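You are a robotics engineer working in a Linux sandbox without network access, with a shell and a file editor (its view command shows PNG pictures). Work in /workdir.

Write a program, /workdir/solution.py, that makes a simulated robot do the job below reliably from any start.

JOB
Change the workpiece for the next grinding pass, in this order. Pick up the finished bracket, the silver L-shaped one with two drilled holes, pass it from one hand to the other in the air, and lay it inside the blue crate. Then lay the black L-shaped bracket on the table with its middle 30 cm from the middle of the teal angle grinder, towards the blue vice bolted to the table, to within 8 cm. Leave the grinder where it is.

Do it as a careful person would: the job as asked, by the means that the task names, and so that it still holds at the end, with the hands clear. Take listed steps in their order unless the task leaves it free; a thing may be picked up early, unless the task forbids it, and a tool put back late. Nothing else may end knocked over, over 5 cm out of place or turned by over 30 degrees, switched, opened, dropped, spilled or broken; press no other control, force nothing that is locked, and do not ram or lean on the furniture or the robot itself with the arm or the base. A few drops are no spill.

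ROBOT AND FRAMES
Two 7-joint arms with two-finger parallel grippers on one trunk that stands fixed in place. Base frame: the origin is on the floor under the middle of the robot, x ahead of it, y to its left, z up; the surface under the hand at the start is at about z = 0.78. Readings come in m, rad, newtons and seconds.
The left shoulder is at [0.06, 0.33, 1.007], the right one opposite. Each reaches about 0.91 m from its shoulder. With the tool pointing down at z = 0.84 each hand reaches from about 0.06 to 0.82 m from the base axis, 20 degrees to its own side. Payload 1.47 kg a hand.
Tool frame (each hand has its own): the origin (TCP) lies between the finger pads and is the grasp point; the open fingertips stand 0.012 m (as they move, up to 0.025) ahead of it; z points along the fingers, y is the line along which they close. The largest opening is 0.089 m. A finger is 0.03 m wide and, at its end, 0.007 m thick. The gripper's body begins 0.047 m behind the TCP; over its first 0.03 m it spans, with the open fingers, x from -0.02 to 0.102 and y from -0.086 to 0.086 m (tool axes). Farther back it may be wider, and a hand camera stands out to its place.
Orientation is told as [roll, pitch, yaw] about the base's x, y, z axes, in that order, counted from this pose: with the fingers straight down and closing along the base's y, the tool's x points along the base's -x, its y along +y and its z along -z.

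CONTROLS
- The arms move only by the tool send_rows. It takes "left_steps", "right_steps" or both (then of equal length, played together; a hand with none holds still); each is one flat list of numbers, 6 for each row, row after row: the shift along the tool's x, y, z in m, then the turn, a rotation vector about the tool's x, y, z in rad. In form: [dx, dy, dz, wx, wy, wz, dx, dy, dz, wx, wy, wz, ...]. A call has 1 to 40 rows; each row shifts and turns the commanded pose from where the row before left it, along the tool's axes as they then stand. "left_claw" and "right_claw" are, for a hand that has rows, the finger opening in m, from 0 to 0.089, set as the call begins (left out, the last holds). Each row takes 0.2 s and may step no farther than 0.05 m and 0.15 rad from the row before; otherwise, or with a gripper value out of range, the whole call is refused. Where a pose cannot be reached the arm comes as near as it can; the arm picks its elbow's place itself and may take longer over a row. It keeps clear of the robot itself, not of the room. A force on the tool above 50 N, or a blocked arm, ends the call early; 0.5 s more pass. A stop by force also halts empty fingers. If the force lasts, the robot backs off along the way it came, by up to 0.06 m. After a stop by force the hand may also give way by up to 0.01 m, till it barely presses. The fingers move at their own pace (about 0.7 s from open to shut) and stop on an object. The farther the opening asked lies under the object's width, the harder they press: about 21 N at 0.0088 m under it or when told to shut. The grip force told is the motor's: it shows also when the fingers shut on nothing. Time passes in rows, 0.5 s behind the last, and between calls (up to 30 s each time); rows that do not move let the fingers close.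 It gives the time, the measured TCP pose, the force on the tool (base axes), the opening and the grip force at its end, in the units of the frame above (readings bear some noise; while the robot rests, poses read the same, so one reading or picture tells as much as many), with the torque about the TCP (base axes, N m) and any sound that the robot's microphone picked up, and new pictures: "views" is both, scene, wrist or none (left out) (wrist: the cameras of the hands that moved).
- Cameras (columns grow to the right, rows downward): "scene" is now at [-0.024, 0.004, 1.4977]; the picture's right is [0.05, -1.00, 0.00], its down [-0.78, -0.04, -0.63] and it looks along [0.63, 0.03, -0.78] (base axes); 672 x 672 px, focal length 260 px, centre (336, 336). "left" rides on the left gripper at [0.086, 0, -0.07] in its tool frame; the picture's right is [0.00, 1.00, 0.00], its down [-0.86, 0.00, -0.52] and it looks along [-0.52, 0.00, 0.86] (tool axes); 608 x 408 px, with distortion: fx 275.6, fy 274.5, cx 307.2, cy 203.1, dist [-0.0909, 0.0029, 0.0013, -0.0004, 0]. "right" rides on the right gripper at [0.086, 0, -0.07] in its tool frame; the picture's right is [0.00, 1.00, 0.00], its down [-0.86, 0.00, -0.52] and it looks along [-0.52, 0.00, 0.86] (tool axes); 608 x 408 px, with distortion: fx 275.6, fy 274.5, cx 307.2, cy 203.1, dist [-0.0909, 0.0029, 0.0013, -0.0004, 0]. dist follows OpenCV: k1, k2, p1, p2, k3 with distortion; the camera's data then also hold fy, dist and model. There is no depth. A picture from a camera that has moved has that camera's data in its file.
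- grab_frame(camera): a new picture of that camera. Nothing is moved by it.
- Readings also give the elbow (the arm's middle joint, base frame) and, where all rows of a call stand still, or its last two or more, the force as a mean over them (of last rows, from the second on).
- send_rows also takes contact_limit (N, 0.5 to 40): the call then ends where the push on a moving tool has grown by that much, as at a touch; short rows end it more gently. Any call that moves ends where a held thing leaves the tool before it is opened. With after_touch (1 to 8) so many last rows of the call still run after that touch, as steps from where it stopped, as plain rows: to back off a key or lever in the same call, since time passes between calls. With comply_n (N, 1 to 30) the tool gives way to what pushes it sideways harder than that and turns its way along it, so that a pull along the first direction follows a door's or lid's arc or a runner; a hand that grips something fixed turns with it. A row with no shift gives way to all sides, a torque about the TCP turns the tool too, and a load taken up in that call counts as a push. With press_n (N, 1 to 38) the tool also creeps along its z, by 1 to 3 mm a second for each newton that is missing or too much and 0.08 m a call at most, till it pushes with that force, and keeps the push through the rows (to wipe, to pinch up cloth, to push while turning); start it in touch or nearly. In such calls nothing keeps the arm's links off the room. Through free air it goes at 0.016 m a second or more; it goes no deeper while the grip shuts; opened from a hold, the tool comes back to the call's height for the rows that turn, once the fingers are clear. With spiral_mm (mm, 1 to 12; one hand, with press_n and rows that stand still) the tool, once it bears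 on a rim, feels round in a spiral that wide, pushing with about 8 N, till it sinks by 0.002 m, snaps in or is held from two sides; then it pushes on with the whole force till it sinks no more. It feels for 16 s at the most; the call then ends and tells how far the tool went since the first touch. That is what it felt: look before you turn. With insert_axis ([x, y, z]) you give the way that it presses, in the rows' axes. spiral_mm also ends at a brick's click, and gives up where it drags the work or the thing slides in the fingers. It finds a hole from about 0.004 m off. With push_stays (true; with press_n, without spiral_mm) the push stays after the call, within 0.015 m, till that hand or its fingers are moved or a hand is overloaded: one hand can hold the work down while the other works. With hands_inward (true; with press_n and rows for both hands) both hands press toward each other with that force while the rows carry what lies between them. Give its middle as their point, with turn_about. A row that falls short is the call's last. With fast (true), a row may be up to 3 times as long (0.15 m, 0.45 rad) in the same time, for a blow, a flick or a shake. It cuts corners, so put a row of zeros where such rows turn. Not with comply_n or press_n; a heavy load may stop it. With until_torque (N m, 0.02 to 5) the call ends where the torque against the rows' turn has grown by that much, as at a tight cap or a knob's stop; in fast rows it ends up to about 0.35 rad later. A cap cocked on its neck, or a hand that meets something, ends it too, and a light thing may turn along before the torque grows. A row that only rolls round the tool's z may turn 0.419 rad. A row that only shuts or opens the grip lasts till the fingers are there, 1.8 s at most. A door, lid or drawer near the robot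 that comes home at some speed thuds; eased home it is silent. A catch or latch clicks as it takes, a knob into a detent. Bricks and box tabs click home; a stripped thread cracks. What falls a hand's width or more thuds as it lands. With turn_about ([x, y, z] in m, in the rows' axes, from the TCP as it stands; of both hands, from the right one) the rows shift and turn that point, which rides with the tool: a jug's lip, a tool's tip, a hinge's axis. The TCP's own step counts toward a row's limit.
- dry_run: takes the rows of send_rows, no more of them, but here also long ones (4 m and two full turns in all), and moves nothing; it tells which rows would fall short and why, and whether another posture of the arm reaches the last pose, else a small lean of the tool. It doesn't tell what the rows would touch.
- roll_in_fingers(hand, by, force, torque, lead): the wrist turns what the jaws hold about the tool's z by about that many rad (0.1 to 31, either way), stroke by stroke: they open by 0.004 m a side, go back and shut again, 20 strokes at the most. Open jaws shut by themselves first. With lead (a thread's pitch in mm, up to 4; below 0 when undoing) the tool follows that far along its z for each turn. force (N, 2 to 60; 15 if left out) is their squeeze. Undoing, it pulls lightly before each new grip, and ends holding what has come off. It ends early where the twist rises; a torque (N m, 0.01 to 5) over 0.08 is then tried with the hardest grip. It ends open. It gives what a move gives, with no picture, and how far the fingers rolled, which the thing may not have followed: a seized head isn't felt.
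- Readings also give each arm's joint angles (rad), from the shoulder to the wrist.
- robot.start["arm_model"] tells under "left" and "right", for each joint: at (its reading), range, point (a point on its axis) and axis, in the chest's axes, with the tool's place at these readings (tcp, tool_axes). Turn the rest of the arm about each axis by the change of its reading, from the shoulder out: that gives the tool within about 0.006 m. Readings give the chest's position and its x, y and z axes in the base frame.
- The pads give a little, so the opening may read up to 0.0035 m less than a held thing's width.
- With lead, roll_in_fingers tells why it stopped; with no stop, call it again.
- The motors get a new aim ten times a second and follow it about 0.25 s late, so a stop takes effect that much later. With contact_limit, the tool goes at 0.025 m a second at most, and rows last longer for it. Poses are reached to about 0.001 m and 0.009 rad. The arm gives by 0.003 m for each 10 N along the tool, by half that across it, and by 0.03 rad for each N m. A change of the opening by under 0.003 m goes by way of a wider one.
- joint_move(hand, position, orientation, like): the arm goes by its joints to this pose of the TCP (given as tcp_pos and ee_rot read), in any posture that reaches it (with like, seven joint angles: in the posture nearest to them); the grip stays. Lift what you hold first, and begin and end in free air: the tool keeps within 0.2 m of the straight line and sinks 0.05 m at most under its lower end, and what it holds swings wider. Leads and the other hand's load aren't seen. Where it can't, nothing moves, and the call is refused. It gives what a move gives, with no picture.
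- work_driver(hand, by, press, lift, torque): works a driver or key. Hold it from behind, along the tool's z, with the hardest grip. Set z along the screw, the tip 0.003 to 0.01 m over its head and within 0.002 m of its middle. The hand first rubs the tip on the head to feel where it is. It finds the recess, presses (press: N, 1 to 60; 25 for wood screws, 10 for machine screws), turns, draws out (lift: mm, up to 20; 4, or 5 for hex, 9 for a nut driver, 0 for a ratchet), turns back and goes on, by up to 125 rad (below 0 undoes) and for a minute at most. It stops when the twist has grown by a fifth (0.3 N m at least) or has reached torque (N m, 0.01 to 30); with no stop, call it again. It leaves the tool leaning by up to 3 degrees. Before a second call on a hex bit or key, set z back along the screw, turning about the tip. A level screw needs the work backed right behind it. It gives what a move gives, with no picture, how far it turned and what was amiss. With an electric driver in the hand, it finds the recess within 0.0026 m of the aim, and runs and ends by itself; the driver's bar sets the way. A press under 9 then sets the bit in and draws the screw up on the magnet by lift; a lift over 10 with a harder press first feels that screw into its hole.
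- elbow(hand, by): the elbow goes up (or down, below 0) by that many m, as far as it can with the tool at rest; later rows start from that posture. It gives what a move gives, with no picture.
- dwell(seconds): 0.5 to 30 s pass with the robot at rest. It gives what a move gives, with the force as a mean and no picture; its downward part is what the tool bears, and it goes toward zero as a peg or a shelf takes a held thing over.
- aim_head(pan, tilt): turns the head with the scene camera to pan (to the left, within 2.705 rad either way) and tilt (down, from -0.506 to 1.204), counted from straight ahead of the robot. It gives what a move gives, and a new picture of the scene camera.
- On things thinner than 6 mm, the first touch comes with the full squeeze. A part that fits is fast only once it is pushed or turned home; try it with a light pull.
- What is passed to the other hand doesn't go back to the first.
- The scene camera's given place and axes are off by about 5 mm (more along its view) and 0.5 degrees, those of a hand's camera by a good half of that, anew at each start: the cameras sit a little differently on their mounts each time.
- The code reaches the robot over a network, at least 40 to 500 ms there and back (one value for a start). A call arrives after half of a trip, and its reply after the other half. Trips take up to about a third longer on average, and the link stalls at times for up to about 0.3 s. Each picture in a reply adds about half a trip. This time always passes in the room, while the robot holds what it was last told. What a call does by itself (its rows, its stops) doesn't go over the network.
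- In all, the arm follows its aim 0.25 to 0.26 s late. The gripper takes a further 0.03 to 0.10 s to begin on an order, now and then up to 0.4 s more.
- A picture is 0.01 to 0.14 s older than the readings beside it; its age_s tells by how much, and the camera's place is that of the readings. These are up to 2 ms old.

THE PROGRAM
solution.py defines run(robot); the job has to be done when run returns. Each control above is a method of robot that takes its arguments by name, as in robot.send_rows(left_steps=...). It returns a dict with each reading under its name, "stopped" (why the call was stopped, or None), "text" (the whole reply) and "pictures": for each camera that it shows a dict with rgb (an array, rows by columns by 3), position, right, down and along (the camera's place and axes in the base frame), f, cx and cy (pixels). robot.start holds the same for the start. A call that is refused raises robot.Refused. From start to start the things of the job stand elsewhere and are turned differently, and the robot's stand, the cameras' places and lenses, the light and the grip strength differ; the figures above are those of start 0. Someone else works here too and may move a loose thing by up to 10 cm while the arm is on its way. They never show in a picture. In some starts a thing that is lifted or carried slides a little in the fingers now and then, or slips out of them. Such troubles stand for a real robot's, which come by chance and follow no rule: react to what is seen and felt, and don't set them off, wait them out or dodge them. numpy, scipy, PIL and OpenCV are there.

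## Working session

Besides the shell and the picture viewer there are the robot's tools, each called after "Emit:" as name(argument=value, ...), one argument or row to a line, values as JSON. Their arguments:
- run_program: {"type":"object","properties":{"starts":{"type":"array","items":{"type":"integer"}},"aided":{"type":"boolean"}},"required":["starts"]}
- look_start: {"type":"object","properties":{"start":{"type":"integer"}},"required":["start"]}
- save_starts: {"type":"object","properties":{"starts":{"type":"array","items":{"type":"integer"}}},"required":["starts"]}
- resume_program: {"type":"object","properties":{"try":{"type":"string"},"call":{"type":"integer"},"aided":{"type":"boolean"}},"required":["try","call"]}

Start 0 reads:
clock: 0.0
left_tcp_pos: [0.4013, 0.2838, 1.0691]
left_ee_rot: [0.0, 0.0, 0.0]
left_wrist_force: [-0.6, 0.4, 0.0]
left_ft_torque: [0.01, 0.01, -0.03]
left_width: 0.089
left_grip_force: 0.1
left_joint angles: [0.85, -0.553, -0.538, 2.175, -0.274, 1.459, -2.73]
left_elbow: [0.0036, 0.4346, 1.2804]
right_tcp_pos: [0.3853, -0.0697, 1.0663]
right_ee_rot: [0.0, 0.0, 0.0]
right_wrist_force: [0.4, 1.0, 0.3]
right_ft_torque: [-0.03, 0.01, 0.01]
right_width: 0.0886
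right_grip_force: 0.0
right_joint angles: [0.688, -0.211, -0.01, 1.981, -0.003, 1.372, -2.464]
right_elbow: [0.051, -0.3346, 1.3039]
chest position: [0.0, 0.0, 1.007]
chest axes: [[1.0, -0.0002, 0.0], [0.0002, 1.0, 0.0], [0.0, 0.0, 1.0]]
head pan, tilt: [0.052, 0.894]
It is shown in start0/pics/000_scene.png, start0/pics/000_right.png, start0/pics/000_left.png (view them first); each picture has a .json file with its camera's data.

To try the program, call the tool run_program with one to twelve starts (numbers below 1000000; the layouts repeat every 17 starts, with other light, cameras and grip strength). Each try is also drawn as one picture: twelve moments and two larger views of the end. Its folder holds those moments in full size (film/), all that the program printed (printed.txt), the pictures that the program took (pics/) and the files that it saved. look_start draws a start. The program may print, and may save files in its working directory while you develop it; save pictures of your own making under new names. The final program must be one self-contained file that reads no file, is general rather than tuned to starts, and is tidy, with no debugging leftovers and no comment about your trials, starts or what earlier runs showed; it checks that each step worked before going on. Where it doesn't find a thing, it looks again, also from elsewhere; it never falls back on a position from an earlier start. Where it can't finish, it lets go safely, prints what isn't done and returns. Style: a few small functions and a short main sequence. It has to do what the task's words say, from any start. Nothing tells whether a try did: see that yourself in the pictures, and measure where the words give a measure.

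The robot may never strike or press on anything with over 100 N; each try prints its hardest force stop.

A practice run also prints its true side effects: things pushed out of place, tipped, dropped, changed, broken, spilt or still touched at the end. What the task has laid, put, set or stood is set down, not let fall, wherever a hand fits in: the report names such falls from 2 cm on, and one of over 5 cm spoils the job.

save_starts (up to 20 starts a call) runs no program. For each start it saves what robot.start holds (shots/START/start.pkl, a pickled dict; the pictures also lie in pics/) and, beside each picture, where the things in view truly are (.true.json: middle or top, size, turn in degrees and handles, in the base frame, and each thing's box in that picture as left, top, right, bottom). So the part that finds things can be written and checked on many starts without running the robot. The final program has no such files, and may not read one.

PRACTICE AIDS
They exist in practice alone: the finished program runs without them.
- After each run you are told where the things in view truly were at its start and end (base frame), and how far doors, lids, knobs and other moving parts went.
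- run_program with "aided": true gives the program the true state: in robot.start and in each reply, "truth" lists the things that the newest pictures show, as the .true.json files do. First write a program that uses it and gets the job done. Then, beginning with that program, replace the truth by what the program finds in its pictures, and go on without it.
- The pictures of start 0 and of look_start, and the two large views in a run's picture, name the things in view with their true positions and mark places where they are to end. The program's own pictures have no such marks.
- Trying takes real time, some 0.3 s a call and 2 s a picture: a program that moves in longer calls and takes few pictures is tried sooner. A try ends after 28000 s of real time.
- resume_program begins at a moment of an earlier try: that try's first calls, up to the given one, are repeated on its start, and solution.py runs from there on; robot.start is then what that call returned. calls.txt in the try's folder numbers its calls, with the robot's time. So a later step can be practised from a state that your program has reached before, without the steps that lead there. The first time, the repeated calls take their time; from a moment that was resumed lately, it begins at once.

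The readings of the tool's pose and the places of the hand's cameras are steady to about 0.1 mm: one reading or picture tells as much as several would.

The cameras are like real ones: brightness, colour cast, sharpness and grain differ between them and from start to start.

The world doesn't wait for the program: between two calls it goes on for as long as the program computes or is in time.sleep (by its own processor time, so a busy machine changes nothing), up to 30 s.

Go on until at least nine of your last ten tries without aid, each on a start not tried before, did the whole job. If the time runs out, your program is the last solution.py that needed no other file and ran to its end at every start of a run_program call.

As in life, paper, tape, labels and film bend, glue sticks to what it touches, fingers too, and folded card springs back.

```bash
cd /workdir; ls -laR . | head -50; cat start0/pics/*.json; nproc; free -g; python3 -c "import cv2, scipy, numpy; print(cv2.__version__, scipy.__version__, numpy.__version__)"; pip list 2>/dev/null
```

```text
.:
total 16
drwxr-xr-x  4 agent agent 4096 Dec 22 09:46 .
drwxr-xr-x 22 root  root  4096 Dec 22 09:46 ..
drwxr-xr-x  2 agent agent 4096 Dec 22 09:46 pics
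drwxr-xr-x  3 agent agent 4096 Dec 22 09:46 start0

./pics:
total 8
drwxr-xr-x 2 agent agent 4096 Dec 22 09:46 .
drwxr-xr-x 4 agent agent 4096 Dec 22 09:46 ..

./start0:
total 12
drwxr-xr-x 3 agent agent 4096 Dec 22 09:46 .
drwxr-xr-x 4 agent agent 4096 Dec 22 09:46 ..
drwxr-xr-x 2 agent agent 4096 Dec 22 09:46 pics

./start0/pics:
total 1296
drwxr-xr-x 2 agent agent   4096 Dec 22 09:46 .
drwxr-xr-x 3 agent agent   4096 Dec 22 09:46 ..
-rw-r--r-- 1 agent agent    273 Jan  1  1970 000_left.json
-rw-r--r-- 1 agent agent 341264 Jan  1  1970 000_left.png
-rw-r--r-- 1 agent agent    274 Jan  1  1970 000_right.json
-rw-r--r-- 1 agent agent 368612 Jan  1  1970 000_right.png
-rw-r--r-- 1 agent agent    196 Jan  1  1970 000_scene.json
-rw-r--r-- 1 agent agent 591225 Jan  1  1970 000_scene.png
{"position": [0.3149, 0.2844, 1.139], "right": [0.0005, 1.0, 0.0008], "down": [0.8567, -0.0009, 0.5159], "along": [0.5159, 0.0005, -0.8567], "f": 275.6, "cx": 307.2, "cy": 203.1, "fy": 274.5, "dist": [-0.0909, 0.0029, 0.0013, -0.0004, 0], "model": "radial", "age_s": 0.052}{"position": [0.2991, -0.0706, 1.135], "right": [0.0005, 1.0, 0.0008], "down": [0.8561, -0.0009, 0.5168], "along": [0.5168, 0.0004, -0.8561], "f": 275.6, "cx": 307.2, "cy": 203.1, "fy": 274.5, "dist": [-0.0909, 0.0029, 0.0013, -0.0004, 0], "model": "radial", "age_s": 0.024}{"position": [-0.024, 0.004, 1.4977], "right": [0.0515, -0.9987, 0.0], "down": [-0.778, -0.0401, -0.6269], "along": [0.6261, 0.0323, -0.7791], "f": 260.5, "cx": 336.0, "cy": 336.0, "age_s": 0.038}2
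               total        used        free      shared  buff/cache   available
Mem:               3           0           3           0           0           3
Swap:              0           0           0
4.12.0 1.16.1 2.3.5
```

View /workdir/start0/pics/000_scene.png

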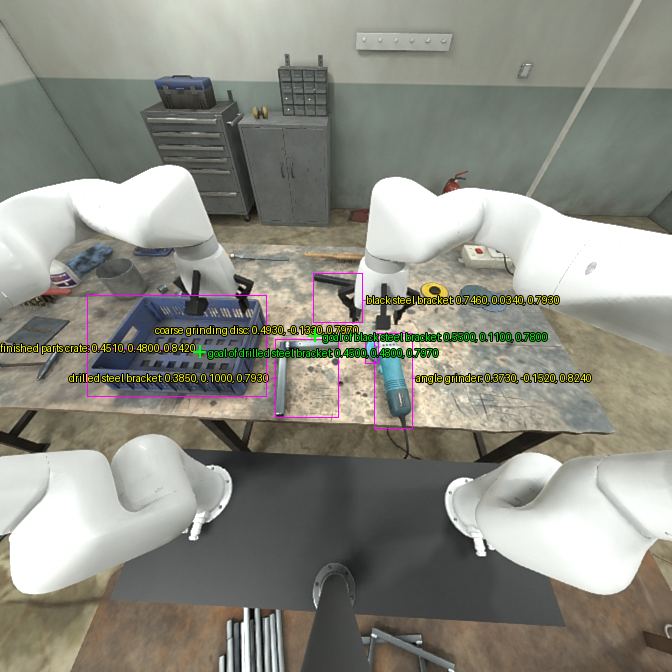

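View /workdir/start0/pics/000_right.png

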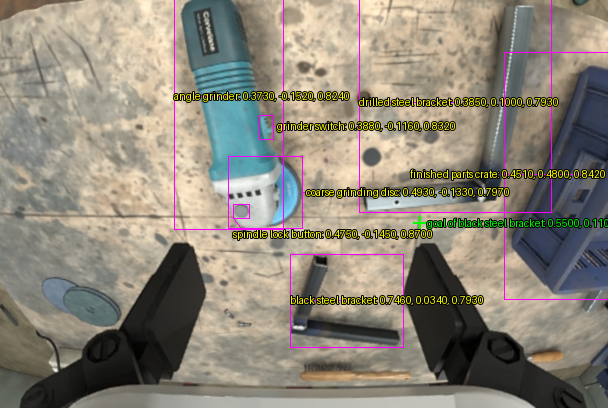

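View /workdir/start0/pics/000_left.png

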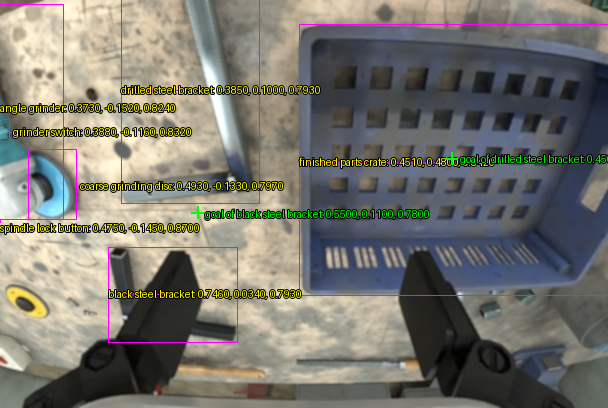

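Emit:
save_starts(
  starts=[0,1,2,3,4,5,6,7,8,9,10,11,12,13,14,15,16,17,18,19],
)

```text
shots/0: start.pkl, pics/000_scene.true.json, pics/000_right.true.json, pics/000_left.true.json
shots/1: start.pkl, pics/000_scene.true.json, pics/000_right.true.json, pics/000_left.true.json
shots/2: start.pkl, pics/000_scene.true.json, pics/000_right.true.json, pics/000_left.true.json
shots/3: start.pkl, pics/000_scene.true.json, pics/000_right.true.json, pics/000_left.true.json
shots/4: start.pkl, pics/000_scene.true.json, pics/000_right.true.json, pics/000_left.true.json
shots/5: start.pkl, pics/000_scene.true.json, pics/000_right.true.json, pics/000_left.true.json
shots/6: start.pkl, pics/000_scene.true.json, pics/000_right.true.json, pics/000_left.true.json
shots/7: start.pkl, pics/000_scene.true.json, pics/000_right.true.json, pics/000_left.true.json
shots/8: start.pkl, pics/000_scene.true.json, pics/000_right.true.json, pics/000_left.true.json
shots/9: start.pkl, pics/000_scene.true.json, pics/000_right.true.json, pics/000_left.true.json
shots/10: start.pkl, pics/000_scene.true.json, pics/000_right.true.json, pics/000_left.true.json
shots/11: start.pkl, pics/000_scene.true.json, pics/000_right.true.json, pics/000_left.true.json
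shots/12: start.pkl, pics/000_scene.true.json, pics/000_right.true.json, pics/000_left.true.json
shots/13: start.pkl, pics/000_scene.true.json, pics/000_right.true.json, pics/000_left.true.json
shots/14: start.pkl, pics/000_scene.true.json, pics/000_right.true.json, pics/000_left.true.json
shots/15: start.pkl, pics/000_scene.true.json, pics/000_right.true.json, pics/000_left.true.json
shots/16: start.pkl, pics/000_scene.true.json, pics/000_right.true.json, pics/000_left.true.json
shots/17: start.pkl, pics/000_scene.true.json, pics/000_right.true.json, pics/000_left.true.json
shots/18: start.pkl, pics/000_scene.true.json, pics/000_right.true.json, pics/000_left.true.json
shots/19: start.pkl, pics/000_scene.true.json, pics/000_right.true.json, pics/000_left.true.json
```

```bash
cd /workdir; ls shots/0/pics; cat shots/0/pics/000_scene.true.json; echo; cat shots/0/pics/000_left.true.json; echo; python3 -c "
import pickle
s=pickle.load(open('shots/0/start.pkl','rb'))
for k,v in s.items():
    if k=='pictures':
        for c,p in v.items(): print(c,{a:(b.shape if a=='rgb' else b) for a,b in p.items()})
    else: print(repr(k),v)
"
```

```text
000_left.json
000_left.png
000_left.true.json
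000_right.json
000_right.png
000_right.true.json
000_scene.json
000_scene.png
000_scene.true.json
{"time_s": 0.0, "things": [{"name": "drilled steel bracket", "centre": [0.385, 0.1, 0.793], "size": [0.194, 0.252, 0.029], "yaw": -83.0, "tilt": 1, "foot_top_z": [0.777, 0.809], "box": [275, 339, 338, 417]}, {"name": "finished parts crate", "centre": [0.451, 0.48, 0.842], "size": [0.4, 0.3, 0.12], "yaw": -90.0, "tilt": 1, "foot_top_z": [0.78, 0.904], "handles": [[0.451, 0.675, 0.887], [0.451, 0.285, 0.887]], "box": [87, 295, 266, 396]}, {"name": "black steel bracket", "centre": [0.746, 0.034, 0.793], "size": [0.2, 0.237, 0.029], "yaw": 167.0, "tilt": 1, "foot_top_z": [0.777, 0.809], "box": [313, 273, 362, 322]}, {"name": "work table", "top": [0.65, 0.05, 0.78], "size": [1.44, 0.76], "yaw": -90.0}, {"name": "spindle lock button", "centre": [0.475, -0.145, 0.87], "moves": "slides", "axis": [0.15, 0.02, -0.99], "now": -0.0, "shut_open": [0.0, 0.004]}, {"name": "grinder switch", "centre": [0.388, -0.116, 0.832], "handles": [[0.391, -0.11, 0.832]], "moves": "slides", "axis": [0.98, 0.15, 0.15], "now": -0.0, "shut_open": [0.0, 0.01]}, {"name": "angle grinder", "centre": [0.373, -0.152, 0.824], "size": [0.29, 0.076, 0.071], "yaw": 9.0, "tilt": 171, "foot_top_z": [0.767, 0.881], "box": [374, 333, 412, 428]}, {"name": "coarse grinding disc", "centre": [0.493, -0.133, 0.797], "size": [0.115, 0.115, 0.018], "yaw": 9.0, "tilt": 171, "foot_top_z": [0.78, 0.815], "box": [365, 335, 378, 363]}]}
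{"time_s": 0.0, "things": [{"name": "drilled steel bracket", "centre": [0.385, 0.1, 0.793], "size": [0.194, 0.252, 0.029], "yaw": -83.0, "tilt": 1, "foot_top_z": [0.777, 0.809], "box": [121, -26, 259, 203]}, {"name": "finished parts crate", "centre": [0.451, 0.48, 0.842], "size": [0.4, 0.3, 0.12], "yaw": -90.0, "tilt": 1, "foot_top_z": [0.78, 0.904], "handles": [[0.451, 0.675, 0.887], [0.451, 0.285, 0.887]], "box": [299, 24, 661, 295]}, {"name": "black steel bracket", "centre": [0.746, 0.034, 0.793], "size": [0.2, 0.237, 0.029], "yaw": 167.0, "tilt": 1, "foot_top_z": [0.777, 0.809], "box": [108, 247, 237, 342]}, {"name": "work table", "top": [0.65, 0.05, 0.78], "size": [1.44, 0.76], "yaw": -90.0}, {"name": "spindle lock button", "centre": [0.475, -0.145, 0.87], "moves": "slides", "axis": [0.15, 0.02, -0.99], "now": -0.0, "shut_open": [0.0, 0.004], "box": [-16, 196, -3, 209]}, {"name": "grinder switch", "centre": [0.388, -0.116, 0.832], "handles": [[0.391, -0.11, 0.832]], "moves": "slides", "axis": [0.98, 0.15, 0.15], "now": -0.0, "shut_open": [0.0, 0.01], "box": [-10, 119, 9, 141]}, {"name": "angle grinder", "centre": [0.373, -0.152, 0.824], "size": [0.29, 0.076, 0.071], "yaw": 9.0, "tilt": 171, "foot_top_z": [0.767, 0.881], "box": [-52, 4, 63, 219]}, {"name": "coarse grinding disc", "centre": [0.493, -0.133, 0.797], "size": [0.115, 0.115, 0.018], "yaw": 9.0, "tilt": 171, "foot_top_z": [0.78, 0.815], "box": [28, 149, 76, 219]}]}
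'stopped' None
'text' clock: 0.0
left_tcp_pos: [0.4013, 0.2838, 1.0691]
left_ee_rot: [0.0, 0.0, 0.0]
left_wrist_force: [-0.6, 0.4, 0.0]
left_ft_torque: [0.01, 0.01, -0.03]
left_width: 0.089
left_grip_force: 0.1
left_joint angles: [0.85, -0.553, -0.538, 2.175, -0.274, 1.459, -2.73]
left_elbow: [0.0036, 0.4346, 1.2804]
right_tcp_pos: [0.3853, -0.0697, 1.0663]
right_ee_rot: [0.0, 0.0, 0.0]
right_wrist_force: [0.4, 1.0, 0.3]
right_ft_torque: [-0.03, 0.01, 0.01]
right_width: 0.0886
right_grip_force: 0.0
right_joint angles: [0.688, -0.211, -0.01, 1.981, -0.003, 1.372, -2.464]
right_elbow: [0.051, -0.3346, 1.3039]
chest position: [0.0, 0.0, 1.007]
chest axes: [[1.0, -0.0002, 0.0], [0.0002, 1.0, 0.0], [0.0, 0.0, 1.0]]
head pan, tilt: [0.052, 0.894]
'clock' 0.0
'left_tcp_pos' [0.4013, 0.2838, 1.0691]
'left_ee_rot' [0.0, 0.0, 0.0]
'left_wrist_force' [-0.6, 0.4, 0.0]
'left_ft_torque' [0.01, 0.01, -0.03]
'left_width' 0.089
'left_grip_force' 0.1
'left_joint angles' [0.85, -0.553, -0.538, 2.175, -0.274, 1.459, -2.73]
'left_elbow' [0.0036, 0.4346, 1.2804]
'right_tcp_pos' [0.3853, -0.0697, 1.0663]
'right_ee_rot' [0.0, 0.0, 0.0]
'right_wrist_force' [0.4, 1.0, 0.3]
'right_ft_torque' [-0.03, 0.01, 0.01]
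'right_width' 0.0886
'right_grip_force' 0.0
'right_joint angles' [0.688, -0.211, -0.01, 1.981, -0.003, 1.372, -2.464]
'right_elbow' [0.051, -0.3346, 1.3039]
'chest position' [0.0, 0.0, 1.007]
'chest axes' [[1.0, -0.0002, 0.0], [0.0002, 1.0, 0.0], [0.0, 0.0, 1.0]]
'head pan, tilt' [0.052, 0.894]
scene {'position': array([-0.024 ,  0.004 ,  1.4977]), 'right': array([ 0.0515, -0.9987,  0.    ]), 'down': array([-0.778 , -0.0401, -0.6269]), 'along': array([ 0.6261,  0.0323, -0.7791]), 'f': 260.5, 'cx': 336.0, 'cy': 336.0, 'age_s': 0.038, 'rgb': (672, 672, 3)}
right {'position': array([ 0.2991, -0.0706,  1.135 ]), 'right': array([5.e-04, 1.e+00, 8.e-04]), 'down': array([ 0.8561, -0.0009,  0.5168]), 'along': array([ 5.168e-01,  4.000e-04, -8.561e-01]), 'f': 275.6, 'cx': 307.2, 'cy': 203.1, 'fy': 274.5, 'dist': array([-0.0909,  0.0029,  0.0013, -0.0004,  0.    ]), 'model': 'radial', 'age_s': 0.024, 'rgb': (408, 608, 3)}
left {'position': array([0.3149, 0.2844, 1.139 ]), 'right': array([5.e-04, 1.e+00, 8.e-04]), 'down': array([ 0.8567, -0.0009,  0.5159]), 'along': array([ 5.159e-01,  5.000e-04, -8.567e-01]), 'f': 275.6, 'cx': 307.2, 'cy': 203.1, 'fy': 274.5, 'dist': array([-0.0909,  0.0029,  0.0013, -0.0004,  0.    ]), 'model': 'radial', 'age_s': 0.052, 'rgb': (408, 608, 3)}
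'arm_model' {'left': {'at': [0.85085, -0.55379, -0.53809, 2.17468, -0.27454, 1.45962, -2.72952], 'range': [[-3.05433, 3.05433], [-2.02458, 2.05949], [-3.05433, 3.05433], [-0.05236, 3.15905], [-3.05433, 3.05433], [-1.65806, 3.10669], [-3.05433, 3.05433]], 'point': [[0.06, 0.33, 0.0], [0.06, 0.33, 0.0], [-0.0416, 0.4459, 0.2492], [0.0039, 0.4348, 0.2729], [0.3318, 0.3143, 0.309], [0.3318, 0.3143, 0.309], [0.4014, 0.2838, 0.2119]], 'axis': [[0.0, 0.0, -1.0], [0.7518, 0.6594, 0.0], [0.3468, -0.3954, -0.8505], [0.3582, 0.8939, -0.2696], [-0.9105, 0.3983, 0.1112], [0.4008, 0.9162, -0.0002], [0.0003, 0.0001, 1.0]], 'slides': [False, False, False, False, False, False, False], 'tcp': [0.4013, 0.2838, 0.0621], 'tool_axes': [[-1.0, 0.0003, 0.0003], [0.0003, 1.0, -0.0001], [-0.0003, -0.0001, -1.0]]}, 'right': {'at': [0.68818, -0.21171, -0.01134, 1.98112, -0.00314, 1.372, -2.46371], 'range': [[-3.05433, 3.05433], [-2.02458, 2.05949], [-3.05433, 3.05433], [-0.05236, 3.15905], [-3.05433, 3.05433], [-1.65806, 3.10669], [-3.05433, 3.05433]], 'point': [[0.06, -0.33, 0.0], [0.06, -0.33, 0.0], [0.0124, -0.3691, 0.2865], [0.0525, -0.337, 0.2975], [0.3261, -0.117, 0.3059], [0.3261, -0.117, 0.3059], [0.3853, -0.0694, 0.2089]], 'axis': [[0.0, 0.0, 1.0], [-0.6351, 0.7724, 0.0], [-0.1623, -0.1335, 0.9777], [-0.6265, 0.7794, 0.0024], [0.7638, 0.6146, -0.1973], [-0.627, 0.779, -0.0007], [0.0005, -0.0004, -1.0]], 'slides': [False, False, False, False, False, False, False], 'tcp': [0.3854, -0.0695, 0.0591], 'tool_axes': [[-1.0, 0.0002, -0.0005], [0.0002, 1.0, -0.0004], [0.0005, -0.0004, -1.0]]}}
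```

```bash
cd /workdir; mkdir -p my; python3 -c "
import pickle,cv2,numpy as np
ims=[]
for i in range(20):
    s=pickle.load(open(f'shots/{i}/start.pkl','rb'))
    im=s['pictures']['scene']['rgb'][170:470,:,::-1].copy()
    cv2.putText(im,str(i),(5,25),0,1,(0,0,255),2)
    ims.append(im)
for k in range(3):
    sub=ims[k*6:k*6+6]
    cv2.imwrite(f'my/sheet{k}.png',np.vstack([np.hstack(sub[j:j+2]) for j in (0,2,4)]))
"
```

```text
(no output)
```

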